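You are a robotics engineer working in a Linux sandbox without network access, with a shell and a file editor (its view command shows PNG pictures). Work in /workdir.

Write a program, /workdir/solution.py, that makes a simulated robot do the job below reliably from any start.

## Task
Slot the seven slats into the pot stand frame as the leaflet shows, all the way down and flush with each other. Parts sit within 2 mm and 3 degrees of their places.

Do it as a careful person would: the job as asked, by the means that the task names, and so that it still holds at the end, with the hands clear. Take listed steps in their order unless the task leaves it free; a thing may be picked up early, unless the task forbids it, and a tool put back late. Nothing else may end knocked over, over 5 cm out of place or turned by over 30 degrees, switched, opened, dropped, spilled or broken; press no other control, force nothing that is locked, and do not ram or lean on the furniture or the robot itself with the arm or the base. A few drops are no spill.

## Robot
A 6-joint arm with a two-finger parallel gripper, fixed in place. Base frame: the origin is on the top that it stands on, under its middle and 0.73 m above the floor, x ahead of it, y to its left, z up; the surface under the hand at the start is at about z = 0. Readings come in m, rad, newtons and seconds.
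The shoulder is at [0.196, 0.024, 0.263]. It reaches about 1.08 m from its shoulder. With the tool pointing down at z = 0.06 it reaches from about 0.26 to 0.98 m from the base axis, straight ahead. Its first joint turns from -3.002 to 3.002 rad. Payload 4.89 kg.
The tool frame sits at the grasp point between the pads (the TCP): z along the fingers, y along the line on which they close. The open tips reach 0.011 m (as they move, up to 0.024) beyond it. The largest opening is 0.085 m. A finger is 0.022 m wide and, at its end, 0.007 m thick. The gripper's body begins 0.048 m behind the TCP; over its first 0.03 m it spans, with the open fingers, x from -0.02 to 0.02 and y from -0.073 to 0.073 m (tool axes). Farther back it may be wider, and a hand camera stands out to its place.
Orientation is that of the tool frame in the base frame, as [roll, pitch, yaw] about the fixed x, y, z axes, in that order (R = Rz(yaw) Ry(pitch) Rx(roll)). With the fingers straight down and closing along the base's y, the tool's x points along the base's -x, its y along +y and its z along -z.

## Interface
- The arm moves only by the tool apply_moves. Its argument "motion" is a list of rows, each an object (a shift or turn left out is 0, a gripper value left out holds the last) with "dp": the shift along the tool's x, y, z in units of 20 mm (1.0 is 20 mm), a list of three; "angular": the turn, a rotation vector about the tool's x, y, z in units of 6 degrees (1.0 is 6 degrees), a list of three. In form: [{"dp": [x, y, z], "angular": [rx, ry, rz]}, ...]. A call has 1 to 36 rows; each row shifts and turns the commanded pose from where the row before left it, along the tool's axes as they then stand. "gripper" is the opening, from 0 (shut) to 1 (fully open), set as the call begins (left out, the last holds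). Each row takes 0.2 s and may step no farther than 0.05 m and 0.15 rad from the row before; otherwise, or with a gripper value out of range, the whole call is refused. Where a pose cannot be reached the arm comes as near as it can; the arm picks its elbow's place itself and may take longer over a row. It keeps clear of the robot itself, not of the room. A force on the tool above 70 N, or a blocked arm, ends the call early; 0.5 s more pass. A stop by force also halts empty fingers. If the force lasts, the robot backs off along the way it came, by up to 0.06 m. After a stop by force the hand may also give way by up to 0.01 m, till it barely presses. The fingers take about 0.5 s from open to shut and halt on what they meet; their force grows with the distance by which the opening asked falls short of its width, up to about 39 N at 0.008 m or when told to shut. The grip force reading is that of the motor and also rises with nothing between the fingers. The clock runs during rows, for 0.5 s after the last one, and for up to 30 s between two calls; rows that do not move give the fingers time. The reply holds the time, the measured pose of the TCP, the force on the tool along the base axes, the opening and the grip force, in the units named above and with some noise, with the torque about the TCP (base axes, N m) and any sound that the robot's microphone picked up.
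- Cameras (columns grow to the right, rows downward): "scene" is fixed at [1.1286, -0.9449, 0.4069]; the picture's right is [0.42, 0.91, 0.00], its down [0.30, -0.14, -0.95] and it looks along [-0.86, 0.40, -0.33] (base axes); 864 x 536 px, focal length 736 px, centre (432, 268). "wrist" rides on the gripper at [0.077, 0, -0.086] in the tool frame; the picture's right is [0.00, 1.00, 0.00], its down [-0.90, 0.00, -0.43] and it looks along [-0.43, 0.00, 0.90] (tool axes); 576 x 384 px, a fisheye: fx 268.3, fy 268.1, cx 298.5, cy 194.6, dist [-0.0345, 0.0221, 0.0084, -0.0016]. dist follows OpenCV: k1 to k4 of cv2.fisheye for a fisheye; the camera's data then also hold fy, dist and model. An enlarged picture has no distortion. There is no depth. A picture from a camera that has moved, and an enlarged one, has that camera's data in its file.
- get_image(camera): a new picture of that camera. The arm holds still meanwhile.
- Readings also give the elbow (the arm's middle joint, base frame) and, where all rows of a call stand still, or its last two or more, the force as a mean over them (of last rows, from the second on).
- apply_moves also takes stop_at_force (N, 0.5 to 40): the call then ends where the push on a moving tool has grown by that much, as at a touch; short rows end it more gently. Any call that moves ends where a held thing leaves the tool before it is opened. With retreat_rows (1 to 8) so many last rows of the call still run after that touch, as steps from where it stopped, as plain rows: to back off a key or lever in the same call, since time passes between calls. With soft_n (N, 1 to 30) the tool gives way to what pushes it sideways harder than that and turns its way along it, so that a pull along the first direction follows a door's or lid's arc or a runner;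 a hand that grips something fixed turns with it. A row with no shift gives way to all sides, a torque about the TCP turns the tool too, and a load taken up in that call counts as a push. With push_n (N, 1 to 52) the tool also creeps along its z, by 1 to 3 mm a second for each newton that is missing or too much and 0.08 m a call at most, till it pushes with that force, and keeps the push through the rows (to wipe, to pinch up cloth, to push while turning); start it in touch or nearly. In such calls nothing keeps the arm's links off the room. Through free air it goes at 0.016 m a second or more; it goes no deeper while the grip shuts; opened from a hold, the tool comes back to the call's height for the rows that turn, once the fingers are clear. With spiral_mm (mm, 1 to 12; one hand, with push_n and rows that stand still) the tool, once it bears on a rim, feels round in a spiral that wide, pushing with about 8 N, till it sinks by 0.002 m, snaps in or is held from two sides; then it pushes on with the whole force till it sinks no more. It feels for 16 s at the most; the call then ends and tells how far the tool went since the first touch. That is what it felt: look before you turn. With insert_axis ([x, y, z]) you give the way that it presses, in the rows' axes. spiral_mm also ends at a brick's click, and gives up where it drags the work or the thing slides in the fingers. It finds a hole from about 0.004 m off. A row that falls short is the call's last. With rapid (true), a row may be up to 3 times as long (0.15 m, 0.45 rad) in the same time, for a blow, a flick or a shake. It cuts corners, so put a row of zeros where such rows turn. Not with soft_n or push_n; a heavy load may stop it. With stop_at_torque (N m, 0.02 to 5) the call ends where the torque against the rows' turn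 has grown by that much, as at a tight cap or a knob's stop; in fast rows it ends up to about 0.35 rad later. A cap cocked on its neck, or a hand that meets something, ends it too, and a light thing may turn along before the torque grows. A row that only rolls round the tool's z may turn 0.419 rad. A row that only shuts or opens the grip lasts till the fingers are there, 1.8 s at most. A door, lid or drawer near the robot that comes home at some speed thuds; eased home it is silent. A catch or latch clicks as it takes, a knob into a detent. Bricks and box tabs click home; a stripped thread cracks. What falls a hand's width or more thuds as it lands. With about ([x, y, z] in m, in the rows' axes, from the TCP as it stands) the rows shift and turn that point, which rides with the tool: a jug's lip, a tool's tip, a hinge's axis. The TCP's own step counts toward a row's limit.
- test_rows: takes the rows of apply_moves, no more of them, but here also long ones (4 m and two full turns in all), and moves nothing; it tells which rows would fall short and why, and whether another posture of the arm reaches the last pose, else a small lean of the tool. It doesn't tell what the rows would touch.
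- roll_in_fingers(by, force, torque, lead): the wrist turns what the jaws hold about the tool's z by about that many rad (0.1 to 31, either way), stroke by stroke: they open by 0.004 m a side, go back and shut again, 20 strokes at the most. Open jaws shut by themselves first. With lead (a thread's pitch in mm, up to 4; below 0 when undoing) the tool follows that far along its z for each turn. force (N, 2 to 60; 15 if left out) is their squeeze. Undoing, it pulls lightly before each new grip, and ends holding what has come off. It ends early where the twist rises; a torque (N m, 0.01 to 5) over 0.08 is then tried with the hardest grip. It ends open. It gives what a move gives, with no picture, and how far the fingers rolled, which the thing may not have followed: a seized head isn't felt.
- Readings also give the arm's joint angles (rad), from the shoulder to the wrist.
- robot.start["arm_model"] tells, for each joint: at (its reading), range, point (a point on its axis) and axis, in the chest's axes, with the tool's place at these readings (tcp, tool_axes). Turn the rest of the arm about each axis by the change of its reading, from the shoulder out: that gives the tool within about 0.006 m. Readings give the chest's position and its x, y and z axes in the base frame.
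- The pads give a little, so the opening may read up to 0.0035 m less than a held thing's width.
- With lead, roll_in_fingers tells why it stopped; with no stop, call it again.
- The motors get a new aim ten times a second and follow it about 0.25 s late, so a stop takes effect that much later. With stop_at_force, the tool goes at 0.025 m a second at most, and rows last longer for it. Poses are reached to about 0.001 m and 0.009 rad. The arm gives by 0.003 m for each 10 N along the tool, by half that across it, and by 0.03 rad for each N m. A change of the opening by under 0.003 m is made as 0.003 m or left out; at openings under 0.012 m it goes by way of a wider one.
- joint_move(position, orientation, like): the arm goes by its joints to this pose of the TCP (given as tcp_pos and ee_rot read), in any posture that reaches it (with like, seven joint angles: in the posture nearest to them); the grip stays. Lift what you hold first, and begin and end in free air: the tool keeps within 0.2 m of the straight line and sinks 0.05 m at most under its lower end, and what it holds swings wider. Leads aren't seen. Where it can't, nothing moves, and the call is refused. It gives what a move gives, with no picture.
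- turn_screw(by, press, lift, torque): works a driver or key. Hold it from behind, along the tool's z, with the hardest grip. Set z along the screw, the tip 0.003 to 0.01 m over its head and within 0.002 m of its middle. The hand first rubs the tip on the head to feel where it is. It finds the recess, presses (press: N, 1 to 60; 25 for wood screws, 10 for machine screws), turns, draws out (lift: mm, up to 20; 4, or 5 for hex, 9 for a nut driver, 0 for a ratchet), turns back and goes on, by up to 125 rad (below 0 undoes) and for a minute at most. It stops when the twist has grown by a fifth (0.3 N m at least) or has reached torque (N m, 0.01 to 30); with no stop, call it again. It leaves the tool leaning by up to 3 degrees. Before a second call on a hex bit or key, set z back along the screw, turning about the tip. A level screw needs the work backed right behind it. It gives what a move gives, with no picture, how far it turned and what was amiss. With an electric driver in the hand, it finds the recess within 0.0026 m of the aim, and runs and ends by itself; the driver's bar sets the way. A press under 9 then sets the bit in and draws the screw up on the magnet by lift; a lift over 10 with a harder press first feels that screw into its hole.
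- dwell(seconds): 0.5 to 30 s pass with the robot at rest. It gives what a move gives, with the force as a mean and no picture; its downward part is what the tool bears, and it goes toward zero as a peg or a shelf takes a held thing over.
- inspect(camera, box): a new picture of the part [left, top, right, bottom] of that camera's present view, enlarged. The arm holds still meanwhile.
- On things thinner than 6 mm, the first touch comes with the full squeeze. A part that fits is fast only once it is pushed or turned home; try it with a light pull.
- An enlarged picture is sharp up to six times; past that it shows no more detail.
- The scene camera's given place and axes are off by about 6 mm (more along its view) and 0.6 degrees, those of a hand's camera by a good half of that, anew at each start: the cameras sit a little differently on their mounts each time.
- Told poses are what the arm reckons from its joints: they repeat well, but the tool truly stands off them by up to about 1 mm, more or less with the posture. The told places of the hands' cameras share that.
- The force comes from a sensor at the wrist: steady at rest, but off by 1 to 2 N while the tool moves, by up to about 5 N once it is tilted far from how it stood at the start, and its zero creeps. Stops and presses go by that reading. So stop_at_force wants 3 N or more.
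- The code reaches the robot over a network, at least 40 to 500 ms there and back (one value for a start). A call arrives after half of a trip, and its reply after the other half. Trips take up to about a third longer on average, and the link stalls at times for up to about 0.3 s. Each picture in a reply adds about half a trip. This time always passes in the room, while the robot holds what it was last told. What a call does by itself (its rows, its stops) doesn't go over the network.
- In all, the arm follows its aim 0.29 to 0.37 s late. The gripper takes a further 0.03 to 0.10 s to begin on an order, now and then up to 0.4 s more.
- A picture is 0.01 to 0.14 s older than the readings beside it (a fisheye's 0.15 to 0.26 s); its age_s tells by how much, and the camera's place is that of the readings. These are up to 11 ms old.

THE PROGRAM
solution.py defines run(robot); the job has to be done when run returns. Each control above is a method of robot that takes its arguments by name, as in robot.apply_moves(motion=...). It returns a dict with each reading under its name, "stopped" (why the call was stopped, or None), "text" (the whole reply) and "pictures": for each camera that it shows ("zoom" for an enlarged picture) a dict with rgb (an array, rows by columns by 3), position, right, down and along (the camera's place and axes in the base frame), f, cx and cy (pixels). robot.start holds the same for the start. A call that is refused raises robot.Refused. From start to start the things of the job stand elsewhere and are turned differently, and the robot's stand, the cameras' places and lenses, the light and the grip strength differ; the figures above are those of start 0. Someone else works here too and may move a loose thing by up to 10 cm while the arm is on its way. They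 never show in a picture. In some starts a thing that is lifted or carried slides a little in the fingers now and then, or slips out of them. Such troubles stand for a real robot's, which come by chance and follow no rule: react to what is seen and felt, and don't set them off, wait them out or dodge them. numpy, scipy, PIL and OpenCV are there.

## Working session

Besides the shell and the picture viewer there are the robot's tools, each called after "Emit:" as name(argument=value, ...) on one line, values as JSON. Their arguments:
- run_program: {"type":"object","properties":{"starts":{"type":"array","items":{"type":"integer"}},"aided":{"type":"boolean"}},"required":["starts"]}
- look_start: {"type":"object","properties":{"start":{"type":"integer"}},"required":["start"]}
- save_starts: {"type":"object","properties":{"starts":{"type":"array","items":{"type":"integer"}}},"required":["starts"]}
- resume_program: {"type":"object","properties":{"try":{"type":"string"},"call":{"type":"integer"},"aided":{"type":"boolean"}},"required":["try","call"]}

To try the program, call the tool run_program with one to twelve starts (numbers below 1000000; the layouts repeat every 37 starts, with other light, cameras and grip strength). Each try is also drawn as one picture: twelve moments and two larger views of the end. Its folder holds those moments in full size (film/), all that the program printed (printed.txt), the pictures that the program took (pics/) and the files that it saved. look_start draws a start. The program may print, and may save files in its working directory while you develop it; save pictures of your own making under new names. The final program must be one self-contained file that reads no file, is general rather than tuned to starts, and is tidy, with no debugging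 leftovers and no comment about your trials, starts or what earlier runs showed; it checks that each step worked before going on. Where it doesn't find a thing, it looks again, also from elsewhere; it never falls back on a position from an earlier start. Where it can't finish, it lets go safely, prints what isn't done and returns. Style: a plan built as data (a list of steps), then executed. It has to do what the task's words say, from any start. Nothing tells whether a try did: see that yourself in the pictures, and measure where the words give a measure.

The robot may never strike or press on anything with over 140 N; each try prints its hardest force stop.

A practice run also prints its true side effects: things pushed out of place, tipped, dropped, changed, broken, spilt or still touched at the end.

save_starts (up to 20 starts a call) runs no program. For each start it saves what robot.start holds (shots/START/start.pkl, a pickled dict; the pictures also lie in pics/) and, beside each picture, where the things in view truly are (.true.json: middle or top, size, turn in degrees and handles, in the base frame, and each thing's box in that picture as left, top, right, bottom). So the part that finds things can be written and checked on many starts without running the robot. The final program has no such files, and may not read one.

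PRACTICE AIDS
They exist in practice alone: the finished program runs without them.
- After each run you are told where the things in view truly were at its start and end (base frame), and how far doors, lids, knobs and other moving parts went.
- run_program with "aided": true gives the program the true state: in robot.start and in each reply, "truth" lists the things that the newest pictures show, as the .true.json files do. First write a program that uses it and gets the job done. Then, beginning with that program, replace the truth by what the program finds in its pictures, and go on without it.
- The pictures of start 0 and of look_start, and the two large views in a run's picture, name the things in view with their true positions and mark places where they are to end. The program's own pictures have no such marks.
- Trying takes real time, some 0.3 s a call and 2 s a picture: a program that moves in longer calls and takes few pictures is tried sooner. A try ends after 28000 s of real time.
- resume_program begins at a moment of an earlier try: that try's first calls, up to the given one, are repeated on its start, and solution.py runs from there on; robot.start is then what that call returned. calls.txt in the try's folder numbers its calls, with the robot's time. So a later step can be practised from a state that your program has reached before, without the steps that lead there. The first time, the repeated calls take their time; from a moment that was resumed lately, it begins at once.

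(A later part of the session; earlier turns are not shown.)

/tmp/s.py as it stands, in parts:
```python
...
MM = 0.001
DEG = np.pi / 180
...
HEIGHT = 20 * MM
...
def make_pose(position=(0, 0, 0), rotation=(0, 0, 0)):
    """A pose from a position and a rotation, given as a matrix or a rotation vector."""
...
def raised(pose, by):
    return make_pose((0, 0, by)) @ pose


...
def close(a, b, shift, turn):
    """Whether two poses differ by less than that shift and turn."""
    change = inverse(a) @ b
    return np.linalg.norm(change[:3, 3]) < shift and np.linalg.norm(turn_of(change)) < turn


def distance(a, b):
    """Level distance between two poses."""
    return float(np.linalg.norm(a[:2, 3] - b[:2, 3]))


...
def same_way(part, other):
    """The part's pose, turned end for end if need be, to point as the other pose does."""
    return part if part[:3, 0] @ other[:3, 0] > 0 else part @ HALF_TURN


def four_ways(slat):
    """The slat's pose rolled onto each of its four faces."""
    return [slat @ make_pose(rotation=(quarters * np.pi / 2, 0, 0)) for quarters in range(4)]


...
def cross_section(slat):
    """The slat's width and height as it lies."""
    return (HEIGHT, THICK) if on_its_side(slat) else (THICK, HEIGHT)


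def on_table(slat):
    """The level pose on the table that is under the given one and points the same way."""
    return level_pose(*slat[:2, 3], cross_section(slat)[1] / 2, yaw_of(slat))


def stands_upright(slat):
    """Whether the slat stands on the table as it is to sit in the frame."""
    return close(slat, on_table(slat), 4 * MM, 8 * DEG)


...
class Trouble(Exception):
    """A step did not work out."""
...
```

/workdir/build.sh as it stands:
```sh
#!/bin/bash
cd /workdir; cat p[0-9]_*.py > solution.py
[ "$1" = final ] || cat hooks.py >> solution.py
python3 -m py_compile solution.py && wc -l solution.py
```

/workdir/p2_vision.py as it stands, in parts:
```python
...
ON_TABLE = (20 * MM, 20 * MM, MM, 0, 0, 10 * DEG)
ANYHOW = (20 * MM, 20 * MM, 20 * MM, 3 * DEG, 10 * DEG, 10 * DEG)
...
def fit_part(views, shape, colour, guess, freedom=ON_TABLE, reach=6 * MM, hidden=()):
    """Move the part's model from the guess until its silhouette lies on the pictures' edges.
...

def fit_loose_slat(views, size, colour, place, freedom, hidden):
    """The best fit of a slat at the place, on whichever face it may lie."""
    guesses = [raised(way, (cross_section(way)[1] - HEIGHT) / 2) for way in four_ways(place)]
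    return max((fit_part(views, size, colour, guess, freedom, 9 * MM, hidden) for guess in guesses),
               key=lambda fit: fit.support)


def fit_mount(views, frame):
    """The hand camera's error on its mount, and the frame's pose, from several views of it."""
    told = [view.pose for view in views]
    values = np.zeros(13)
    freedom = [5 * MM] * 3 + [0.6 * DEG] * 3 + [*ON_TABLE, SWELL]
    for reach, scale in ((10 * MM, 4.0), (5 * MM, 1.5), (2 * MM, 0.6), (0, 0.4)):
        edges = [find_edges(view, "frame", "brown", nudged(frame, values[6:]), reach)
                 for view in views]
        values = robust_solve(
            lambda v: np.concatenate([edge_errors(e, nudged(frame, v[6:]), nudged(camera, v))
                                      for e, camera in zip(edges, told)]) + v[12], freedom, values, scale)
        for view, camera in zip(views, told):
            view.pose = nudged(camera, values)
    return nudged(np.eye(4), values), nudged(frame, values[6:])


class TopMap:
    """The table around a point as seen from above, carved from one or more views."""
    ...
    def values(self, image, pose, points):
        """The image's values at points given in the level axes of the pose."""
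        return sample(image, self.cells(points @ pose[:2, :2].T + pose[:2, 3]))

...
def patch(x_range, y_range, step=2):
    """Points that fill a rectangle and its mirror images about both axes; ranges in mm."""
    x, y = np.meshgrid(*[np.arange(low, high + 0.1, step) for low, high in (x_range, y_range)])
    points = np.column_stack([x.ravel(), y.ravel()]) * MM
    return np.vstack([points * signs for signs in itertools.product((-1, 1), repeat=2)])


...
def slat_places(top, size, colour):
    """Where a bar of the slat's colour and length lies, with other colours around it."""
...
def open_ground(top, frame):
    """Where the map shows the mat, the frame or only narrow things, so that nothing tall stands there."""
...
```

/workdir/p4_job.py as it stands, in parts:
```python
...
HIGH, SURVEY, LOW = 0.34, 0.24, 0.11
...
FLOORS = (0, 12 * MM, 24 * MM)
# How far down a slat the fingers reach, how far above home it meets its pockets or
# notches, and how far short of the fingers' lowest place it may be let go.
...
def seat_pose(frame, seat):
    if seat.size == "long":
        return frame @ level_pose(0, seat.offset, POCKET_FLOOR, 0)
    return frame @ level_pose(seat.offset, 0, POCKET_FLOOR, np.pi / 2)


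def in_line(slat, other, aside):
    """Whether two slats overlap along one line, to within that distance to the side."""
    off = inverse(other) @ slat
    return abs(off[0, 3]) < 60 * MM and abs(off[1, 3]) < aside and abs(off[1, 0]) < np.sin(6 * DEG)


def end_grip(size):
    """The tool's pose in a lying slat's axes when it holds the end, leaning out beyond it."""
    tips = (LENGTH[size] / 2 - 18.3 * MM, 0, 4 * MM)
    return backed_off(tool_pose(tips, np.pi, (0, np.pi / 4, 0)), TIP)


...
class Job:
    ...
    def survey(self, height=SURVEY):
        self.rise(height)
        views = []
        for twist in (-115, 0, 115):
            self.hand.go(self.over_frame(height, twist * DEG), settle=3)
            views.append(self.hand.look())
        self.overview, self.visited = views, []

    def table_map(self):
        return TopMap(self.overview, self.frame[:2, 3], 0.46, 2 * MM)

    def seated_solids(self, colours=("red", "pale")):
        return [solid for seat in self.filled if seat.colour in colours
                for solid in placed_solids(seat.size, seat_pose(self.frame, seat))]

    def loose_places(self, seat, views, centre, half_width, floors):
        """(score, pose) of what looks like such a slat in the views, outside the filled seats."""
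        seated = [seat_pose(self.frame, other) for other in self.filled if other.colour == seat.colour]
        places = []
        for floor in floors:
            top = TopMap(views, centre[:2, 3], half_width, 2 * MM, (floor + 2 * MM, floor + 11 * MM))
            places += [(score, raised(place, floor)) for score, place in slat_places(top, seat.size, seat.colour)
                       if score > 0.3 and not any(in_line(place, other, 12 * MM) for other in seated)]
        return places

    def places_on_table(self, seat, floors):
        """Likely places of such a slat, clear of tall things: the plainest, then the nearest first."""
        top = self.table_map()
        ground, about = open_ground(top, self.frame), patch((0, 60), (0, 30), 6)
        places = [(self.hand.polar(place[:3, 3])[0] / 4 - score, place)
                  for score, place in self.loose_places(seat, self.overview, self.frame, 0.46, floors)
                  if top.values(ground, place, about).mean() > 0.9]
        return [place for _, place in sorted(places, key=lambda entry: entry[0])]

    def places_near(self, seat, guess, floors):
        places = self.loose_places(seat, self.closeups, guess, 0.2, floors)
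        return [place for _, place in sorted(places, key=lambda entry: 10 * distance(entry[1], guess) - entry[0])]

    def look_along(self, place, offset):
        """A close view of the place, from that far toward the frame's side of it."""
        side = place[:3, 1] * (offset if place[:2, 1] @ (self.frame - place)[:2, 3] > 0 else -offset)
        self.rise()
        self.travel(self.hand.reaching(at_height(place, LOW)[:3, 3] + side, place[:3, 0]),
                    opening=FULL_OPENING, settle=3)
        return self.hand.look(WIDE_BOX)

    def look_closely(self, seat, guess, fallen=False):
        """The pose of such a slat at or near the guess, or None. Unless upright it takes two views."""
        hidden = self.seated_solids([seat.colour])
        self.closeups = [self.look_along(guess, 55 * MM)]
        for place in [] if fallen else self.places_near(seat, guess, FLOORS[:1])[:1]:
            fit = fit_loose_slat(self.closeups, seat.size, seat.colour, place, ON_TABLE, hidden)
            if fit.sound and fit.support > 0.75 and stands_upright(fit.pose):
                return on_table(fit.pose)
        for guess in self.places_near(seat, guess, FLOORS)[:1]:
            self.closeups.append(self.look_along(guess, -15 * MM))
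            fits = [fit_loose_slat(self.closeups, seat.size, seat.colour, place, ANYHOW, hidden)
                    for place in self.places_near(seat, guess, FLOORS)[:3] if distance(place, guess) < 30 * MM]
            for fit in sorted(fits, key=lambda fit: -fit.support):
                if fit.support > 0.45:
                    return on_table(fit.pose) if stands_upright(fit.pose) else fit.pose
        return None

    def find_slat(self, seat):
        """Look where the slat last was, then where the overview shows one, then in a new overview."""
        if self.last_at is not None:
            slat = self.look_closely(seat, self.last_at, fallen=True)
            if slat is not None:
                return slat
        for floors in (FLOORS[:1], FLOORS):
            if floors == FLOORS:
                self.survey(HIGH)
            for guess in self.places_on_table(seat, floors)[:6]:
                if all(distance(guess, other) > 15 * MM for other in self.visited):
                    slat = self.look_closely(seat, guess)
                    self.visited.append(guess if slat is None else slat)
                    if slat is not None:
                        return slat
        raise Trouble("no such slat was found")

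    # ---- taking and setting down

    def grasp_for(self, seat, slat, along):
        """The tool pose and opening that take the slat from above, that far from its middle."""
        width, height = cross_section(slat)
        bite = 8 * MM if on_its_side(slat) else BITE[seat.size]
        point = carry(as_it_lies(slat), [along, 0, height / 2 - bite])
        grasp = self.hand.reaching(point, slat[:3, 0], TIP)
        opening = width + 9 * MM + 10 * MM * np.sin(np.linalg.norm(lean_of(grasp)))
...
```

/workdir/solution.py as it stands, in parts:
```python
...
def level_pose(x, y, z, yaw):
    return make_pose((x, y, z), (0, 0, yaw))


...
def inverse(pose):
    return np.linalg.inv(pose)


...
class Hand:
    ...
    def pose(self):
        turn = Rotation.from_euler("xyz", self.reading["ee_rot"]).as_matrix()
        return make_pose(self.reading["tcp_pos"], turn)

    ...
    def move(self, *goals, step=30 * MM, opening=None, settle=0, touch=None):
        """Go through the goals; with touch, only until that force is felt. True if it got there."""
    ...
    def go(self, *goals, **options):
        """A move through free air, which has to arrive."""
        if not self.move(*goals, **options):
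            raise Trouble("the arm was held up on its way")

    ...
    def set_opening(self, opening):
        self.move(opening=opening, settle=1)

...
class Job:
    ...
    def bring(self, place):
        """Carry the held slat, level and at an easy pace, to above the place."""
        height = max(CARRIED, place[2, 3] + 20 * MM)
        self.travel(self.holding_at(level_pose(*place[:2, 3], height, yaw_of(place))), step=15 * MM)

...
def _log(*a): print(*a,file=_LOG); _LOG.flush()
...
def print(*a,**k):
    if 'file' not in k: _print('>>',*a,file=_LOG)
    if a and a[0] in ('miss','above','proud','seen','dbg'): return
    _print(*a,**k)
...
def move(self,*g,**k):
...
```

```bash
cd /workdir && python3 - <<'E'
import re
s=open('p4_job.py').read()
a=s.index('    def loose_places(self'); b=s.index('    def look_along(self')
s=s[:a]+'''    def loose_places(self, seat, views, centre, half_width, floors):
        """(score, pose) of what looks like such a slat in the views: not seated, and clear of tall things."""
        seated = [seat_pose(self.frame, other) for other in self.filled if other.colour == seat.colour]
        table = self.table_map()
        ground, about = open_ground(table, self.frame), patch((0, 60), (0, 30), 6)
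        places = []
        for floor in floors:
            top = TopMap(views, centre[:2, 3], half_width, 2 * MM, (floor + 2 * MM, floor + 11 * MM))
            places += [(score, raised(place, floor)) for score, place in slat_places(top, seat.size, seat.colour)
                       if score > 0.3 and table.values(ground, place, about).mean() > 0.9
                       and not any(in_line(place, other, 12 * MM) for other in seated)]
        return places

    def places_on_table(self, seat, floors):
        """Likely places of such a slat in the overview; first those near where it fell, or near the arm."""
        near, pull = (make_pose(self.hand.hub), 0.25) if self.last_at is None else (self.last_at, 4)
        return ranked(self.loose_places(seat, self.overview, self.frame, 0.46, floors), near, pull)

    def places_near(self, seat, guess, floors):
        return ranked(self.loose_places(seat, self.closeups, guess, 0.2, floors), guess, 10)

'''+s[b:]
a=s.index('    def look_closely(self'); b=s.index('    # ---- taking and setting down')
s=s[:a]+'''    def look_closely(self, seat, guess, fallen=False):
        """The pose of such a slat at or near the guess, or None. Unless upright it takes two views."""
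        hidden = self.seated_solids([seat.colour])
        self.closeups = [self.look_along(guess, ASIDE[0])]
        for place in [] if fallen else self.places_near(seat, guess, FLOORS[:1])[:1]:
            fit = fit_loose_slat(self.closeups, seat.size, seat.colour, place, ON_TABLE, hidden)
            if fit.sound and fit.support > 0.75 and stands_upright(fit.pose):
                return on_table(fit.pose)
        self.closeups.append(self.look_along(guess, ASIDE[1]))
        for found in self.places_near(seat, guess, FLOORS)[:1]:
            if not close(on_table(same_way(found, guess)), on_table(guess), 15 * MM, 10 * DEG):
                self.closeups = [self.look_along(found, offset) for offset in ASIDE]
            fits = [fit_loose_slat(self.closeups, seat.size, seat.colour, place, ANYHOW, hidden)
                    for place in self.places_near(seat, found, FLOORS)[:3] if distance(place, found) < 30 * MM]
            for fit in sorted(fits, key=lambda fit: -fit.support):
                if fit.support > 0.45:
                    return on_table(fit.pose) if stands_upright(fit.pose) else fit.pose
        return None

    def find_slat(self, seat):
        """Look where the slat last was, then where the overview shows one, then in a new overview."""
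        fallen = self.last_at is not None
        slat = self.look_closely(seat, self.last_at, fallen) if fallen else None
        if slat is not None:
            return slat
        for anew in (False, True):
            if anew:
                self.survey(HIGH)
            for guess in self.places_on_table(seat, FLOORS if anew or fallen else FLOORS[:1])[:6]:
                if all(distance(guess, other) > 15 * MM for other in self.visited):
                    slat = self.look_closely(seat, guess, fallen)
                    self.visited.append(guess if slat is None else slat)
                    if slat is not None:
                        return slat
        raise Trouble("no such slat was found")

'''+s[b:]
s=s.replace('''# How far down a slat the fingers reach''','''# How far to a slat's side the two close views of it are taken; the first shows its notches.
ASIDE = (55 * MM, -15 * MM)
# How far down a slat the fingers reach''')
s=s.replace('''def end_grip(size):''','''def ranked(places, near, pull):
    """The poses of (score, pose) pairs, best first, at a cost of pull for each metre from near."""
    return [place for _, place in sorted(places, key=lambda entry: pull * distance(entry[1], near) - entry[0])]


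def end_grip(size):''')
open('p4_job.py','w').write(s)
s=open('p2_vision.py').read()
a=s.index('def fit_loose_slat'); b=s.index('def fit_mount')
s=s[:a]+'''def fit_loose_slat(views, size, colour, place, freedom, hidden):
    """The best fit of a slat at the place, on whichever face it may lie.

    The first view is the one that shows the notches, so it has a vote of its own.
    """
    guesses = [raised(way, (cross_section(way)[1] - HEIGHT) / 2) for way in four_ways(place)]
    fits = [fit_part(views, size, colour, guess, freedom, 9 * MM, hidden) for guess in guesses]
    return max(fits, key=lambda fit: fit.support + sum(
        fit_part(views[:1], size, colour, fit.pose, reach=2 * MM, hidden=hidden).support for _ in views[1:]))


'''+s[b:]
open('p2_vision.py','w').write(s)
E
./build.sh
```

```text
1398 solution.py
```

```bash
cd /workdir && python3 - <<'E'
s=open('p2_vision.py').read()
a=s.index('    return max(fits, key=lambda fit: fit.support + sum('); b=s.index('def fit_mount')
s=s[:a]+'''    return max(fits, key=lambda fit: fit.support + fit_part(
        views[:1], size, colour, fit.pose, reach=2 * MM, hidden=hidden).support)


'''+s[b:]
open('p2_vision.py','w').write(s)
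E
cat > inject.py <<'E'

# ---- practice only: let go of slats at awkward places to test the rescue
import os
_log('cwd',os.getcwd())
# seat number: (x, y mm in the frame's axes, yaw deg, roll deg)
SCEN=[
 {0:(0,0,35,0), 1:(0,85,0,0), 3:(0,10,60,0), 5:(50,3,95,0)},
 {0:(60,0,10,0), 2:(0,-20,8,0), 4:(0,110,90,50), 6:(0,0,45,0)},
 {0:(0,10,90,0), 1:(105,0,90,50), 3:(0,60,80,0), 5:(-30,0,80,50)},
 {0:(0,66,0,0), 2:(110,0,5,0), 4:(-18,4,90,0), 6:(80,0,90,0)},
]
_ins=Job.insert; _done=set()
def _insert(self,seat):
    k=len(self.filled); sc=SCEN[_PICK(self)]
    if k in sc and k not in _done:
        _done.add(k); x,y,yaw,roll=sc[k]; h=self.hand
        place=self.frame@level_pose(x*MM,y*MM,0,yaw*DEG)
        self.bring(place)
        if roll:
            s=raised(h.pose@self.grip,25*MM)
            h.go(s@inverse(self.grip))
            h.go(s@make_pose(rotation=(roll*DEG,0,0))@inverse(self.grip),settle=2)
        _log('INJECT',k,sc[k])
        h.set_opening(50*MM); h.move(settle=3); h.set_opening(0)
        raise Trouble('injected drop')
    return _ins(self,seat)
Job.insert=_insert
_STARTS=STARTS_HERE
def _PICK(job):
    return min(_STARTS,key=lambda e:np.linalg.norm(np.array(e[1])-job.frame[:2,3]))[0]
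E
cat > mkinj.sh <<'E'
#!/bin/bash
# usage: mkinj.sh start:scenario ...
cd /workdir; ./build.sh
python3 - "$@" <<'P'
import sys,json
L=[]
for a in sys.argv[1:]:
    s,k=map(int,a.split(':'))
    f=[t for t in json.load(open(f'shots/{s%37}/pics/000_scene.true.json'))['things'] if 'frame' in t['name']][0]
    L.append((k,f['centre'][:2]))
open('solution.py','a').write(open('inject.py').read().replace('STARTS_HERE',repr(L)))
print(L)
P
python3 -m py_compile solution.py
E
chmod +x mkinj.sh; ./mkinj.sh 24:0 26:1 28:2 29:3
```

```text
1398 solution.py
[(0, [0.344, -0.674]), (1, [0.376, -0.523]), (2, [0.223, -0.725]), (3, [0.336, -0.62])]
```

Emit:
run_program(starts=[24,26,28,29], aided=true)

```text
start 24: the program ran to its end; ended at 821 s after 371 calls; force stops 0; side effects: none; picture: runs/020_start24/film.png
truly, at the start (base frame, m): pot stand frame middle [0.344, -0.674, 0.01], turned 45.0 degrees; long pale slat middle [0.513, -0.788, 0.01], turned 36.0 degrees; long red slat middle [0.492, -0.52, 0.01], turned -82.0 degrees; long pale slat middle [0.587, -0.806, 0.01], turned -139.0 degrees; short red slat middle [0.377, -0.378, 0.01], turned -57.0 degrees; short pale slat middle [0.497, -0.735, 0.01], turned -138.0 degrees; short pale slat middle [0.236, -0.547, 0.01], turned 13.0 degrees; short red slat middle [0.46, -0.608, 0.01], turned 126.0 degrees; yellow network plug middle [0.134, -0.422, 0.007], turned -135.0 degrees; blue network plug middle [0.216, -0.326, 0.007], turned -135.0 degrees; black round plug middle [0.111, -0.281, 0.007], turned -135.0 degrees; white usb plug middle [0.053, -0.282, 0.007], turned -135.0 degrees
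truly, at the end (base frame, m): pot stand frame middle [0.344, -0.675, 0.01], turned 45.0 degrees; long pale slat middle [0.318, -0.649, 0.018], turned 45.0 degrees; long red slat middle [0.344, -0.675, 0.018], turned -135.0 degrees; long pale slat middle [0.369, -0.7, 0.018], turned -135.0 degrees; short red slat middle [0.382, -0.637, 0.018], turned -45.0 degrees; short pale slat middle [0.331, -0.688, 0.018], turned -45.0 degrees; short pale slat middle [0.356, -0.662, 0.018], turned -45.0 degrees; short red slat middle [0.306, -0.713, 0.018], turned 135.0 degrees; pot stand leaflet middle [0.217, -0.88, 0.133], turned 136.0 degrees; yellow network plug middle [0.134, -0.422, 0.007], turned -135.0 degrees; blue network plug middle [0.216, -0.326, 0.007], turned -135.0 degrees
truly, parts that move: safe three key slides from 0 (shut) to 2 (open) mm: -0 at the start, -0 to -0 on the way, -0 at the end
slot in the long red slat: injected drop
slot in the first long pale slat: injected drop
slot in the first short pale slat: injected drop
slot in the first short red slat: injected drop
All seven slats are in the frame, pressed home and flush.

start 26: the program ran to its end; ended at 988 s after 461 calls; force stops 0; side effects: none; picture: runs/020_start26/film.png
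truly, at the start (base frame, m): pot stand frame middle [0.376, -0.523, 0.01], turned -131.0 degrees; long pale slat middle [0.373, -0.78, 0.01], turned -137.0 degrees; long red slat middle [0.306, -0.748, 0.01], turned -151.0 degrees; long pale slat middle [0.51, -0.733, 0.01], turned -131.0 degrees; short red slat middle [0.124, -0.648, 0.01], turned -132.0 degrees; short pale slat middle [0.109, -0.579, 0.01], turned -132.0 degrees; short pale slat middle [0.158, -0.416, 0.01], turned 133.0 degrees; short red slat middle [0.081, -0.503, 0.01], turned -144.0 degrees
truly, at the end (base frame, m): pot stand frame middle [0.377, -0.523, 0.01], turned -131.0 degrees; long pale slat middle [0.404, -0.547, 0.018], turned -131.0 degrees; long red slat middle [0.377, -0.524, 0.018], turned -131.0 degrees; long pale slat middle [0.35, -0.5, 0.018], turned -131.0 degrees; short red slat middle [0.412, -0.483, 0.018], turned -41.0 degrees; short pale slat middle [0.365, -0.537, 0.018], turned -41.0 degrees; short pale slat middle [0.389, -0.51, 0.018], turned 139.0 degrees; short red slat middle [0.341, -0.564, 0.018], turned -41.0 degrees; blue network plug middle [0.075, -0.326, 0.007], turned -135.0 degrees
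truly, parts that move: safe three key slides from 0 (shut) to 2 (open) mm: -0 at the start, -0 to -0 on the way, -0 at the end; safe two key slides from 0 (shut) to 2 (open) mm: -0 at the start, -0 to -0 on the way, -0 at the end; safe one key slides from 0 (shut) to 2 (open) mm: -0 at the start, -0 to -0 on the way, -0 at the end; safe six key slides from 0 (shut) to 2 (open) mm: -0 at the start, -0 to -0 on the way, -0 at the end; safe five key slides from 0 (shut) to 2 (open) mm: -0 at the start, -0 to -0 on the way, -0 at the end
slot in the long red slat: injected drop
slot in the second long pale slat: injected drop
slot in the second short pale slat: the slat slipped out of the fingers
slot in the second short pale slat: the slat slipped out of the fingers
slot in the first short red slat: the slat slipped out of the fingers
slot in the second short red slat: injected drop
slot in the second short red slat: no such slat was found
All seven slats are in the frame, pressed home and flush.

start 28: the program ran to its end; ended at 2855 s after 1320 calls; force stops 0; side effects: none; picture: runs/020_start28/film.png
truly, at the start (base frame, m): pot stand frame middle [0.223, -0.725, 0.01], turned 50.0 degrees; long pale slat middle [0.359, -0.831, 0.01], turned -121.0 degrees; long red slat middle [0.336, -0.782, 0.01], turned -135.0 degrees; long pale slat middle [0.325, -0.629, 0.01], turned -40.0 degrees; short red slat middle [0.046, -0.602, 0.01], turned -42.0 degrees; short pale slat middle [0.196, -0.553, 0.01], turned -137.0 degrees; short pale slat middle [0.441, -0.576, 0.01], turned -84.0 degrees; short red slat middle [0.398, -0.632, 0.01], turned -46.0 degrees; blue network plug middle [0.075, -0.326, 0.007], turned -135.0 degrees
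truly, at the end (base frame, m): pot stand frame middle [0.254, -0.731, 0.01], turned 54.0 degrees; long pale slat middle [0.266, -0.472, 0.01], turned -47.0 degrees; long red slat middle [0.254, -0.732, 0.018], turned -126.0 degrees; long pale slat middle [0.225, -0.71, 0.018], turned -126.0 degrees; short red slat middle [0.266, -0.759, 0.034], turned -43.0 degrees; short pale slat middle [0.243, -0.746, 0.018], turned 144.0 degrees; short pale slat middle [0.444, -0.572, 0.01], turned -77.0 degrees; short red slat middle [0.416, -0.611, 0.01], turned -41.0 degrees; pot stand leaflet middle [0.041, -0.867, 0.133], turned 135.0 degrees; yellow network plug middle [-0.007, -0.422, 0.007], turned -135.0 degrees
slot in the long red slat: injected drop
slot in the first long pale slat: injected drop
slot in the first long pale slat: the slat could not be set upright
slot in the first long pale slat: the slat could not be set upright
slot in the first long pale slat: the slat could not be set upright
slot in the first long pale slat: the slat is no longer where it was
slot in the first short pale slat: injected drop
slot in the first short red slat: injected drop
slot in the first short red slat: there is no free place to lay the slat
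slot in the first short red slat: there is no free place to lay the slat
slot in the first short red slat: there is no free place to lay the slat
slot in the first short red slat: there is no free place to lay the slat
slot in the first short red slat: there is no free place to lay the slat
Not done: slot in the first short red slat; slot in the second short red slat; check the finished stand

start 29: the program ran to its end; ended at 786 s after 366 calls; force stops 0; side effects: none; picture: runs/020_start29/film.png
truly, at the start (base frame, m): pot stand frame middle [0.336, -0.62, 0.01], turned 133.0 degrees; long pale slat middle [0.398, -0.772, 0.01], turned -148.0 degrees; long red slat middle [0.439, -0.514, 0.01], turned 148.0 degrees; long pale slat middle [0.568, -0.522, 0.01], turned -59.0 degrees; short red slat middle [0.393, -0.375, 0.01], turned 34.0 degrees; short pale slat middle [0.211, -0.697, 0.01], turned 132.0 degrees; short pale slat middle [0.214, -0.413, 0.01], turned 59.0 degrees; short red slat middle [0.093, -0.535, 0.01], turned -167.0 degrees; blue network plug middle [0.181, -0.291, 0.007], turned -135.0 degrees; yellow network plug middle [0.099, -0.387, 0.007], turned -135.0 degrees; black round plug middle [0.075, -0.245, 0.007], turned -135.0 degrees; white usb plug middle [0.017, -0.246, 0.007], turned -135.0 degrees
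truly, at the end (base frame, m): pot stand frame middle [0.337, -0.621, 0.01], turned 133.0 degrees; long pale slat middle [0.363, -0.597, 0.018], turned -47.0 degrees; long red slat middle [0.337, -0.621, 0.018], turned 133.0 degrees; long pale slat middle [0.311, -0.646, 0.018], turned -47.0 degrees; short red slat middle [0.3, -0.581, 0.018], turned -137.0 degrees; short pale slat middle [0.349, -0.634, 0.018], turned 43.0 degrees; short pale slat middle [0.325, -0.608, 0.018], turned 43.0 degrees; short red slat middle [0.374, -0.661, 0.018], turned -137.0 degrees; pot stand leaflet middle [0.149, -0.832, 0.133], turned 135.0 degrees; yellow network plug middle [0.099, -0.387, 0.007], turned -135.0 degrees; blue network plug middle [0.181, -0.291, 0.007], turned -135.0 degrees
slot in the long red slat: injected drop
slot in the second long pale slat: injected drop
slot in the second short pale slat: injected drop
slot in the second short red slat: injected drop
All seven slats are in the frame, pressed home and flush.
```

```bash
cd /workdir && grep -v "^  #\|^    fit\|^    places\|^  view\|^  test" runs/020_start28/log.txt | cut -c1-200 | head -330
```

```text
cwd /workdir/runs/020_start28
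      TRUE pot stand frame [223, -725, 10] 50.0 0 [0.0, 0.02]
      TRUE long pale slat [359, -831, 10] -121.0 0 [0.0, 0.02]
      TRUE long red slat [336, -782, 10] -135.0 0 [0.0, 0.02]
      TRUE long pale slat [325, -629, 10] -40.0 0 [0.0, 0.02]
      TRUE short red slat [46, -602, 10] -42.0 0 [0.0, 0.02]
      TRUE short pale slat [196, -553, 10] -137.0 0 [0.0, 0.02]
      TRUE short pale slat [441, -576, 10] -84.0 0 [0.0, 0.02]
      TRUE short red slat [398, -632, 10] -46.0 0 [0.0, 0.02]
  mount [-1.57  3.16  0.75 -0.15  0.34 -0.04] frame [ 222.83 -724.55   10.1     0.      0.     49.7 ]
= look_closely Seat(size='long', colour='red', offset=0) [ 338.83 -780.55   10.      0.      0.     44.  ] False 
= -> look_closely [ 335.72 -781.68   10.      0.      0.     45.07]
= grasp_points Seat(size='long', colour='red', offset=0) [ 335.72 -781.68   10.      0.      0.     45.07] 
= -> grasp_points [  0. -36.  36. -71.  71.]
= pick Seat(size='long', colour='red', offset=0) [ 335.72 -781.68   10.      0.      0.     45.07] 0.0 
      TRUE pot stand frame [260, -724, 10] 54.0 0 [0.0, 0.02]
= -> pick False
= pick Seat(size='long', colour='red', offset=0) [ 335.72 -781.68   10.      0.      0.     45.07] -0.036000000000000004 
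= -> pick False
= pick Seat(size='long', colour='red', offset=0) [ 335.72 -781.68   10.      0.      0.     45.07] 0.036000000000000004 
= -> pick True
= find_clearing long 
= -> find_clearing [ 284.41 -446.91   10.      0.      0.    -63.33]
= look_closely Seat(size='long', colour='red', offset=0) [ 283.39 -446.26   10.      0.      0.    116.43] True 
      TRUE long red slat [284, -446, 10] -64.0 0 [0.0, 0.02]
= -> look_closely [ 283.   -446.31   10.      0.      0.    116.5 ]
= grasp_points Seat(size='long', colour='red', offset=0) [ 283.   -446.31   10.      0.      0.    116.5 ] 
= -> grasp_points [  0. -36.  36. -71.  71.]
= pick Seat(size='long', colour='red', offset=0) [ 283.   -446.31   10.      0.      0.    116.5 ] 0.0 
= -> pick True
INJECT 0 (0, 10, 90, 0)
>> slot in the long red slat: injected drop
      TRUE long red slat [211, -729, 22] -38.0 90 [0.0, 0.044]
= look_closely Seat(size='long', colour='red', offset=0) [ 214.93 -718.18   10.      0.      0.    139.69] True 
= -> look_closely [ 210.53 -729.51   22.67  -92.58  -11.37  141.57]
= grasp_points Seat(size='long', colour='red', offset=0) [ 210.53 -729.51   22.67  -92.58  -11.37  141.57] 
= -> grasp_points [  0. -36. -71.  71.  36.]
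= pick Seat(size='long', colour='red', offset=0) [ 210.53 -729.51   22.67  -92.58  -11.37  141.57] 0.0 
= -> pick True
= find_clearing long 
= -> find_clearing [ 290.23 -443.94   10.      0.      0.    -42.58]
= look_closely Seat(size='long', colour='red', offset=0) [ 290.58 -444.18   10.      0.      0.    137.4 ] True 
      TRUE long red slat [291, -444, 6] -43.0 90 [0.0, 0.012]
= -> look_closely [ 290.68 -444.27    5.88  -91.37    0.04  137.47]
= turn_over Seat(size='long', colour='red', offset=0) [ 290.68 -444.27    5.88  -91.37    0.04  137.47] 
= -> turn_over None
= look_closely Seat(size='long', colour='red', offset=0) [ 291.06 -444.83   10.      0.      0.    137.69] True 
      TRUE long red slat [291, -444, 10] -42.0 0 [0.0, 0.02]
= -> look_closely [ 290.05 -444.36   10.      0.      0.    137.6 ]
= grasp_points Seat(size='long', colour='red', offset=0) [ 290.05 -444.36   10.      0.      0.    137.6 ] 
= -> grasp_points [  0. -36.  36. -71.  71.]
= pick Seat(size='long', colour='red', offset=0) [ 290.05 -444.36   10.      0.      0.    137.6 ] 0.0 
= -> pick True
= insert Seat(size='long', colour='red', offset=0) 
      TRUE long red slat [260, -725, 44] -126.0 0 [0.034, 0.054]
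= -> insert None
= press Seat(size='long', colour='red', offset=0) 0 12 
= -> press proud -0.4
      TRUE long red slat [260, -725, 18] -126.0 0 [0.008, 0.028]
= look_closely Seat(size='long', colour='pale', offset=0.036000000000000004) [ 357.34 -831.91   10.      0.      0.     60.  ] False 
= -> look_closely [ 359.09 -831.03   10.      0.      0.     59.41]
= grasp_points Seat(size='long', colour='pale', offset=0.036000000000000004) [ 359.09 -831.03   10.      0.      0.     59.41] 
= -> grasp_points [  0. -36.  36. -71.  71.]
= pick Seat(size='long', colour='pale', offset=0.036000000000000004) [ 359.09 -831.03   10.      0.      0.     59.41] 0.0 
= -> pick True
INJECT 1 (105, 0, 90, 50)
>> slot in the first long pale slat: injected drop
      TRUE long pale slat [330, -632, 10] -43.0 0 [0.0, 0.02]
      TRUE long pale slat [340, -613, 6] -46.0 90 [0.0, 0.012]
= look_closely Seat(size='long', colour='pale', offset=0.036000000000000004) [ 319.94 -639.99    6.      0.      0.    144.14] True 
= -> look_closely [ 329.67 -631.75   10.      0.      0.    137.58]
= grasp_points Seat(size='long', colour='pale', offset=0.036000000000000004) [ 329.67 -631.75   10.      0.      0.    137.58] 
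= -> grasp_points [  0. -36.  36. -71.  71.]
= pick Seat(size='long', colour='pale', offset=0.036000000000000004) [ 329.67 -631.75   10.      0.      0.    137.58] 0.0 
= -> pick False
= pick Seat(size='long', colour='pale', offset=0.036000000000000004) [ 329.67 -631.75   10.      0.      0.    137.58] -0.036000000000000004 
= -> pick False
= pick Seat(size='long', colour='pale', offset=0.036000000000000004) [ 329.67 -631.75   10.      0.      0.    137.58] 0.036000000000000004 
= -> pick False
= drag_clear [ 329.67 -631.75   10.      0.      0.    137.58] 
  slide [ 314.8  -648.8    43.4  -179.98    0.4   137.8 ] [3.8, 5.5, 6.9] None
= -> drag_clear None
= look_closely Seat(size='long', colour='pale', offset=0.036000000000000004) [ 314.8  -648.8    10.      0.      0.    137.58] True 
      TRUE pot stand frame [256, -729, 10] 54.0 0 [0.0, 0.02]
      TRUE long pale slat [331, -631, 10] -43.0 0 [0.0, 0.02]
      TRUE long red slat [256, -729, 18] -126.0 0 [0.008, 0.028]
      TRUE long pale slat [340, -613, 6] -45.0 90 [0.0, 0.012]
= -> look_closely [ 330.83 -631.09   10.      0.      0.    136.67]
= grasp_points Seat(size='long', colour='pale', offset=0.036000000000000004) [ 330.83 -631.09   10.      0.      0.    136.67] 
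= -> grasp_points [  0. -36.  36. -71.  71.]
= pick Seat(size='long', colour='pale', offset=0.036000000000000004) [ 330.83 -631.09   10.      0.      0.    136.67] 0.0 
= -> pick False
= pick Seat(size='long', colour='pale', offset=0.036000000000000004) [ 330.83 -631.09   10.      0.      0.    136.67] -0.036000000000000004 
= -> pick False
= pick Seat(size='long', colour='pale', offset=0.036000000000000004) [ 330.83 -631.09   10.      0.      0.    136.67] 0.036000000000000004 
= -> pick False
= drag_clear [ 330.83 -631.09   10.      0.      0.    136.67] 
  slide [ 314.9  -648.     42.    179.85    0.17  136.82] [1.6, 2.5, 1.6] None
= -> drag_clear None
= look_closely Seat(size='long', colour='pale', offset=0.036000000000000004) [ 314.9  -648.     10.      0.      0.    136.67] True 
      TRUE pot stand frame [255, -730, 10] 54.0 0 [0.0, 0.02]
      TRUE long pale slat [324, -639, 6] -41.0 90 [0.0, 0.012]
      TRUE long red slat [255, -730, 18] -126.0 0 [0.008, 0.028]
= -> look_closely [ 323.56 -639.38    5.64  -88.46    0.3   139.18]
= grasp_points Seat(size='long', colour='pale', offset=0.036000000000000004) [ 323.56 -639.38    5.64  -88.46    0.3   139.18] 
= -> grasp_points [  0.  36.  71. -36. -71.]
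= pick Seat(size='long', colour='pale', offset=0.036000000000000004) [ 323.56 -639.38    5.64  -88.46    0.3   139.18] 0.0 
= -> pick False
= pick Seat(size='long', colour='pale', offset=0.036000000000000004) [ 323.56 -639.38    5.64  -88.46    0.3   139.18] 0.036000000000000004 
= -> pick False
= pick Seat(size='long', colour='pale', offset=0.036000000000000004) [ 323.56 -639.38    5.64  -88.46    0.3   139.18] 0.07100000000000001 
= -> pick False
= drag_clear [ 323.56 -639.38    5.64  -88.46    0.3   139.18] 
  slide [ 338.7  -621.9    35.8  -179.79    0.11  139.17] [-1.4, -1.4, 4.6] None
= -> drag_clear None
= look_closely Seat(size='long', colour='pale', offset=0.036000000000000004) [ 338.7  -621.9     6.      0.      0.    139.18] True 
      TRUE long pale slat [338, -621, 6] -41.0 90 [0.0, 0.012]
      TRUE long pale slat [348, -604, 6] -41.0 90 [0.0, 0.012]
      TRUE short red slat [401, -628, 10] -41.0 0 [0.0, 0.02]
= -> look_closely [ 338.35 -621.2     6.07  -91.59   -0.02  139.21]
= grasp_points Seat(size='long', colour='pale', offset=0.036000000000000004) [ 338.35 -621.2     6.07  -91.59   -0.02  139.21] 
= -> grasp_points [  0. -36.  36. -71.  71.]
= pick Seat(size='long', colour='pale', offset=0.036000000000000004) [ 338.35 -621.2     6.07  -91.59   -0.02  139.21] 0.0 
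= -> pick False
= pick Seat(size='long', colour='pale', offset=0.036000000000000004) [ 338.35 -621.2     6.07  -91.59   -0.02  139.21] -0.036000000000000004 
= -> pick False
= pick Seat(size='long', colour='pale', offset=0.036000000000000004) [ 338.35 -621.2     6.07  -91.59   -0.02  139.21] 0.036000000000000004 
= -> pick False
= drag_clear [ 338.35 -621.2     6.07  -91.59   -0.02  139.21] 
  slide [ 323.4  -639.6    36.1   179.97    0.    139.63] [1.9, 2.0, 3.5] None
= -> drag_clear None
= look_closely Seat(size='long', colour='pale', offset=0.036000000000000004) [ 323.4  -639.6     6.      0.      0.    139.21] True 
      TRUE long pale slat [323, -640, 6] -41.0 90 [0.0, 0.012]
= -> look_closely [ 322.95 -639.98    5.65  -86.64    0.05  139.19]
= grasp_points Seat(size='long', colour='pale', offset=0.036000000000000004) [ 322.95 -639.98    5.65  -86.64    0.05  139.19] 
= -> grasp_points [  0.  36.  71. -36. -71.]
= pick Seat(size='long', colour='pale', offset=0.036000000000000004) [ 322.95 -639.98    5.65  -86.64    0.05  139.19] 0.0 
= -> pick False
= pick Seat(size='long', colour='pale', offset=0.036000000000000004) [ 322.95 -639.98    5.65  -86.64    0.05  139.19] 0.036000000000000004 
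= -> pick False
= pick Seat(size='long', colour='pale', offset=0.036000000000000004) [ 322.95 -639.98    5.65  -86.64    0.05  139.19] 0.07100000000000001 
      TRUE long red slat [255, -731, 18] -126.0 0 [0.008, 0.028]
= -> pick False
= drag_clear [ 322.95 -639.98    5.65  -86.64    0.05  139.19] 
  slide [ 338.5  -621.7    35.9  -179.79   -0.11  139.52] [-0.9, -1.4, 2.7] None
= -> drag_clear None
= look_closely Seat(size='long', colour='pale', offset=0.036000000000000004) [ 338.5  -621.7     6.      0.      0.    139.19] True 
      TRUE long pale slat [339, -622, 6] -41.0 90 [0.0, 0.012]
= -> look_closely [ 338.62 -621.43    6.32  -91.49    0.02  139.15]
= grasp_points Seat(size='long', colour='pale', offset=0.036000000000000004) [ 338.62 -621.43    6.32  -91.49    0.02  139.15] 
= -> grasp_points [  0. -36.  36. -71.  71.]
= pick Seat(size='long', colour='pale', offset=0.036000000000000004) [ 338.62 -621.43    6.32  -91.49    0.02  139.15] 0.0 
= -> pick False
= pick Seat(size='long', colour='pale', offset=0.036000000000000004) [ 338.62 -621.43    6.32  -91.49    0.02  139.15] -0.036000000000000004 
      TRUE long pale slat [349, -604, 6] -41.0 90 [0.0, 0.012]
= -> pick False
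= pick Seat(size='long', colour='pale', offset=0.036000000000000004) [ 338.62 -621.43    6.32  -91.49    0.02  139.15] 0.036000000000000004 
= -> pick False
= drag_clear [ 338.62 -621.43    6.32  -91.49    0.02  139.15] 
  slide [ 323.4  -639.5    35.8  -179.97    0.    139.4 ] [1.4, 1.8, 3.3] None
= -> drag_clear None
= look_closely Seat(size='long', colour='pale', offset=0.036000000000000004) [ 323.4  -639.5     6.      0.      0.    139.15] True 
= -> look_closely [ 322.65 -640.13    6.07  -87.67    0.17  139.17]
= grasp_points Seat(size='long', colour='pale', offset=0.036000000000000004) [ 322.65 -640.13    6.07  -87.67    0.17  139.17] 
= -> grasp_points [  0.  36.  71. -36. -71.]
= pick Seat(size='long', colour='pale', offset=0.036000000000000004) [ 322.65 -640.13    6.07  -87.67    0.17  139.17] 0.0 
= -> pick False
= pick Seat(size='long', colour='pale', offset=0.036000000000000004) [ 322.65 -640.13    6.07  -87.67    0.17  139.17] 0.036000000000000004 
= -> pick False
= pick Seat(size='long', colour='pale', offset=0.036000000000000004) [ 322.65 -640.13    6.07  -87.67    0.17  139.17] 0.07100000000000001 
= -> pick False
= drag_clear [ 322.65 -640.13    6.07  -87.67    0.17  139.17] 
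  slide [ 338.1  -622.5    36.1  -179.68    0.    139.29] [-1.6, -1.4, 4.5] None
= -> drag_clear None
>> slot in the first long pale slat: the slat could not be set upright
      TRUE long pale slat [338, -622, 6] -41.0 90 [0.0, 0.012]
= look_closely Seat(size='long', colour='pale', offset=0.036000000000000004) [ 338.1  -622.5     6.      0.      0.    139.17] True 
= -> look_closely [ 338.54 -621.37    7.54   81.59    0.31  139.23]
= grasp_points Seat(size='long', colour='pale', offset=0.036000000000000004) [ 338.54 -621.37    7.54   81.59    0.31  139.23] 
= -> grasp_points [  0. -36.  36. -71.  71.]
= pick Seat(size='long', colour='pale', offset=0.036000000000000004) [ 338.54 -621.37    7.54   81.59    0.31  139.23] 0.0 
= -> pick False
= pick Seat(size='long', colour='pale', offset=0.036000000000000004) [ 338.54 -621.37    7.54   81.59    0.31  139.23] -0.036000000000000004 
= -> pick False
= pick Seat(size='long', colour='pale', offset=0.036000000000000004) [ 338.54 -621.37    7.54   81.59    0.31  139.23] 0.036000000000000004 
= -> pick False
= drag_clear [ 338.54 -621.37    7.54   81.59    0.31  139.23] 
  slide [ 323.   -640.1    35.8   179.97    0.11  139.17] [1.2, 2.3, 3.7] None
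= -> drag_clear None
= look_closely Seat(size='long', colour='pale', offset=0.036000000000000004) [ 323.   -640.1     6.      0.      0.    139.23] True 
= -> look_closely [ 322.79 -640.54    5.74  -89.16    0.11  139.14]
= grasp_points Seat(size='long', colour='pale', offset=0.036000000000000004) [ 322.79 -640.54    5.74  -89.16    0.11  139.14] 
= -> grasp_points [  0.  36.  71. -36. -71.]
= pick Seat(size='long', colour='pale', offset=0.036000000000000004) [ 322.79 -640.54    5.74  -89.16    0.11  139.14] 0.0 
= -> pick False
= pick Seat(size='long', colour='pale', offset=0.036000000000000004) [ 322.79 -640.54    5.74  -89.16    0.11  139.14] 0.036000000000000004 
= -> pick False
= pick Seat(size='long', colour='pale', offset=0.036000000000000004) [ 322.79 -640.54    5.74  -89.16    0.11  139.14] 0.07100000000000001 
= -> pick False
= drag_clear [ 322.79 -640.54    5.74  -89.16    0.11  139.14] 
  slide [ 337.8  -623.3    35.7  -179.79    0.    139.11] [-1.1, -0.9, 4.5] None
= -> drag_clear None
= look_closely Seat(size='long', colour='pale', offset=0.036000000000000004) [ 337.8  -623.3     6.      0.      0.    139.14] True 
      TRUE long pale slat [339, -623, 6] -41.0 90 [0.0, 0.012]
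= -> look_closely [ 338.57 -621.97    8.48   82.35   -0.28  139.23]
= grasp_points Seat(size='long', colour='pale', offset=0.036000000000000004) [ 338.57 -621.97    8.48   82.35   -0.28  139.23] 
= -> grasp_points [  0. -36.  36. -71.  71.]
= pick Seat(size='long', colour='pale', offset=0.036000000000000004) [ 338.57 -621.97    8.48   82.35   -0.28  139.23] 0.0 
= -> pick False
= pick Seat(size='long', colour='pale', offset=0.036000000000000004) [ 338.57 -621.97    8.48   82.35   -0.28  139.23] -0.036000000000000004 
= -> pick False
= pick Seat(size='long', colour='pale', offset=0.036000000000000004) [ 338.57 -621.97    8.48   82.35   -0.28  139.23] 0.036000000000000004 
= -> pick False
= drag_clear [ 338.57 -621.97    8.48   82.35   -0.28  139.23] 
  slide [ 322.9  -640.8    35.8   179.97    0.    139.06] [1.2, 2.8, 3.9] None
= -> drag_clear None
= look_closely Seat(size='long', colour='pale', offset=0.036000000000000004) [ 322.9  -640.8     6.      0.      0.    139.23] True 
      TRUE long pale slat [323, -641, 6] -41.0 90 [0.0, 0.012]
= -> look_closely [ 322.95 -640.95    6.08  -90.11   -0.11  139.27]
= grasp_points Seat(size='long', colour='pale', offset=0.036000000000000004) [ 322.95 -640.95    6.08  -90.11   -0.11  139.27] 
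= -> grasp_points [  0.  36.  71. -36. -71.]
= pick Seat(size='long', colour='pale', offset=0.036000000000000004) [ 322.95 -640.95    6.08  -90.11   -0.11  139.27] 0.0 
= -> pick False
= pick Seat(size='long', colour='pale', offset=0.036000000000000004) [ 322.95 -640.95    6.08  -90.11   -0.11  139.27] 0.036000000000000004 
= -> pick False
= pick Seat(size='long', colour='pale', offset=0.036000000000000004) [ 322.95 -640.95    6.08  -90.11   -0.11  139.27] 0.07100000000000001 
= -> pick False
= drag_clear [ 322.95 -640.95    6.08  -90.11   -0.11  139.27] 
  slide [ 338.9  -622.9    35.7  -179.79    0.    139.4 ] [-0.4, -0.8, 2.3] None
= -> drag_clear None
= look_closely Seat(size='long', colour='pale', offset=0.036000000000000004) [ 338.9  -622.9     6.      0.      0.    139.27] True 
      TRUE long pale slat [338, -623, 6] -41.0 90 [0.0, 0.012]
= -> look_closely [ 338.36 -621.78    7.64   82.11    0.04  139.25]
= grasp_points Seat(size='long', colour='pale', offset=0.036000000000000004) [ 338.36 -621.78    7.64   82.11    0.04  139.25] 
= -> grasp_points [  0. -36.  36. -71.  71.]
= pick Seat(size='long', colour='pale', offset=0.036000000000000004) [ 338.36 -621.78    7.64   82.11    0.04  139.25] 0.0 
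= -> pick False
= pick Seat(size='long', colour='pale', offset=0.036000000000000004) [ 338.36 -621.78    7.64   82.11    0.04  139.25] -0.036000000000000004 
= -> pick False
= pick Seat(size='long', colour='pale', offset=0.036000000000000004) [ 338.36 -621.78    7.64   82.11    0.04  139.25] 0.036000000000000004 
= -> pick False
= drag_clear [ 338.36 -621.78    7.64   82.11    0.04  139.25] 
  slide [ 322.6  -640.5    35.9   179.97    0.11  139.4 ] [1.4, 2.7, 4.1] None
= -> drag_clear None
= look_closely Seat(size='long', colour='pale', offset=0.036000000000000004) [ 322.6  -640.5     6.      0.      0.    139.25] True 
= -> look_closely [ 322.6  -641.      5.93  -87.8     0.06  139.18]
= grasp_points Seat(size='long', colour='pale', offset=0.036000000000000004) [ 322.6  -641.      5.93  -87.8     0.06  139.18] 
= -> grasp_points [  0.  36.  71. -36. -71.]
= pick Seat(size='long', colour='pale', offset=0.036000000000000004) [ 322.6  -641.      5.93  -87.8     0.06  139.18] 0.0 
= -> pick False
= pick Seat(size='long', colour='pale', offset=0.036000000000000004) [ 322.6  -641.      5.93  -87.8     0.06  139.18] 0.036000000000000004 
= -> pick False
= pick Seat(size='long', colour='pale', offset=0.036000000000000004) [ 322.6  -641.      5.93  -87.8     0.06  139.18] 0.07100000000000001 
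= -> pick False
= drag_clear [ 322.6  -641.      5.93  -87.8     0.06  139.18] 
  slide [ 338.2  -623.5    36.   -179.79    0.11  139.4 ] [-1.0, -1.4, 4.2] None
= -> drag_clear None
= look_closely Seat(size='long', colour='pale', offset=0.036000000000000004) [ 338.2  -623.5     6.      0.      0.    139.18] True 
= -> look_closely [ 338.48 -622.7     6.13  -91.56   -0.22  139.28]
= grasp_points Seat(size='long', colour='pale', offset=0.036000000000000004) [ 338.48 -622.7     6.13  -91.56   -0.22  139.28] 
= -> grasp_points [  0. -36.  36. -71.  71.]
= pick Seat(size='long', colour='pale', offset=0.036000000000000004) [ 338.48 -622.7     6.13  -91.56   -0.22  139.28] 0.0 
= -> pick False
= pick Seat(size='long', colour='pale', offset=0.036000000000000004) [ 338.48 -622.7     6.13  -91.56   -0.22  139.28] -0.036000000000000004 
= -> pick False
= pick Seat(size='long', colour='pale', offset=0.036000000000000004) [ 338.48 -622.7     6.13  -91.56   -0.22  139.28] 0.036000000000000004 
= -> pick False
= drag_clear [ 338.48 -622.7     6.13  -91.56   -0.22  139.28] 
  slide [ 323.5  -641.4    35.8  -179.91    0.11  139.4 ] [1.2, 2.0, 3.2] None
= -> drag_clear None
>> slot in the first long pale slat: the slat could not be set upright
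= look_closely Seat(size='long', colour='pale', offset=0.036000000000000004) [ 323.5  -641.4     6.      0.      0.    139.28] True 
= -> look_closely [ 322.92 -641.55    5.64  -88.65    0.09  139.13]
= grasp_points Seat(size='long', colour='pale', offset=0.036000000000000004) [ 322.92 -641.55    5.64  -88.65    0.09  139.13] 
= -> grasp_points [  0.  36.  71. -36. -71.]
= pick Seat(size='long', colour='pale', offset=0.036000000000000004) [ 322.92 -641.55    5.64  -88.65    0.09  139.13] 0.0 
= -> pick False
= pick Seat(size='long', colour='pale', offset=0.036000000000000004) [ 322.92 -641.55    5.64  -88.65    0.09  139.13] 0.036000000000000004 
= -> pick False
= pick Seat(size='long', colour='pale', offset=0.036000000000000004) [ 322.92 -641.55    5.64  -88.65    0.09  139.13] 0.07100000000000001 
= -> pick False
= drag_clear [ 322.92 -641.55    5.64  -88.65    0.09  139.13] 
  slide [ 338.4  -623.6    35.8  -179.79    0.11  139.  ] [-1.7, -0.8, 4.4] None
= -> drag_clear None
= look_closely Seat(size='long', colour='pale', offset=0.036000000000000004) [ 338.4  -623.6     6.      0.      0.    139.13] True 
      TRUE long pale slat [338, -624, 6] -41.0 90 [0.0, 0.012]
= -> look_closely None
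= look_closely Seat(size='long', colour='pale', offset=0.036000000000000004) [ 344.17 -606.45   10.      0.      0.    140.  ] True 
= -> look_closely [ 338.51 -623.23    7.75   85.87   -0.66  139.08]
= grasp_points Seat(size='long', colour='pale', offset=0.036000000000000004) [ 338.51 -623.23    7.75   85.87   -0.66  139.08] 
= -> grasp_points [  0. -36.  36. -71.  71.]
= pick Seat(size='long', colour='pale', offset=0.036000000000000004) [ 338.51 -623.23    7.75   85.87   -0.66  139.08] 0.0 
= -> pick False
= pick Seat(size='long', colour='pale', offset=0.036000000000000004) [ 338.51 -623.23    7.75   85.87   -0.66  139.08] -0.036000000000000004 
      TRUE long pale slat [349, -605, 6] -41.0 90 [0.0, 0.012]
= -> pick False
= pick Seat(size='long', colour='pale', offset=0.036000000000000004) [ 338.51 -623.23    7.75   85.87   -0.66  139.08] 0.036000000000000004 
= -> pick False
= drag_clear [ 338.51 -623.23    7.75   85.87   -0.66  139.08] 
  slide [ 324.2  -641.5    36.    179.79    0.    139.  ] [2.1, 1.8, 3.6] None
= -> drag_clear None
= look_closely Seat(size='long', colour='pale', offset=0.036000000000000004) [ 324.2  -641.5     6.      0.      0.    139.08] True 
      TRUE long pale slat [323, -642, 6] -41.0 90 [0.0, 0.012]
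= -> look_closely [ 322.87 -641.91    5.96  -87.61    0.14  139.18]
= grasp_points Seat(size='long', colour='pale', offset=0.036000000000000004) [ 322.87 -641.91    5.96  -87.61    0.14  139.18] 
= -> grasp_points [ 36.  71.   0. -36. -71.]
= pick Seat(size='long', colour='pale', offset=0.036000000000000004) [ 322.87 -641.91    5.96  -87.61    0.14  139.18] 0.036000000000000004 
= -> pick False
= pick Seat(size='long', colour='pale', offset=0.036000000000000004) [ 322.87 -641.91    5.96  -87.61    0.14  139.18] 0.07100000000000001 
= -> pick False
= pick Seat(size='long', colour='pale', offset=0.036000000000000004) [ 322.87 -641.91    5.96  -87.61    0.14  139.18] 0.0 
= -> pick False
= drag_clear [ 322.87 -641.91    5.96  -87.61    0.14  139.18] 
  slide [ 338.5  -625.1    35.8  -179.91    0.    139.23] [-1.6, -0.9, 3.7] None
= -> drag_clear None
= look_closely Seat(size='long', colour='pale', offset=0.036000000000000004) [ 338.5  -625.1     6.      0.      0.    139.18] True 
= -> look_closely [ 338.62 -623.53    7.5   -97.19   -0.57  139.41]
= grasp_points Seat(size='long', colour='pale', offset=0.036000000000000004) [ 338.62 -623.53    7.5   -97.19   -0.57  139.41] 
= -> grasp_points [  0. -36.  36. -71.  71.]
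= pick Seat(size='long', colour='pale', offset=0.036000000000000004) [ 338.62 -623.53    7.5   -97.19   -0.57  139.41] 0.0 
= -> pick False
= pick Seat(size='long', colour='pale', offset=0.036000000000000004) [ 338.62 -623.53    7.5   -97.19   -0.57  139.41] -0.036000000000000004 
= -> pick False
= pick Seat(size='long', colour='pale', offset=0.036000000000000004) [ 338.62 -623.53    7.5   -97.19   -0.57  139.41] 0.036000000000000004 
= -> pick False
= drag_clear [ 338.62 -623.53    7.5   -97.19   -0.57  139.41] 
  slide [ 323.4  -642.     35.8   179.79    0.17  139.57] [2.6, 2.8, 5.6] None
= -> drag_clear None
= look_closely Seat(size='long', colour='pale', offset=0.036000000000000004) [ 323.4  -642.      6.      0.      0.    139.41] True 
      TRUE long pale slat [324, -643, 6] -41.0 90 [0.0, 0.012]
```

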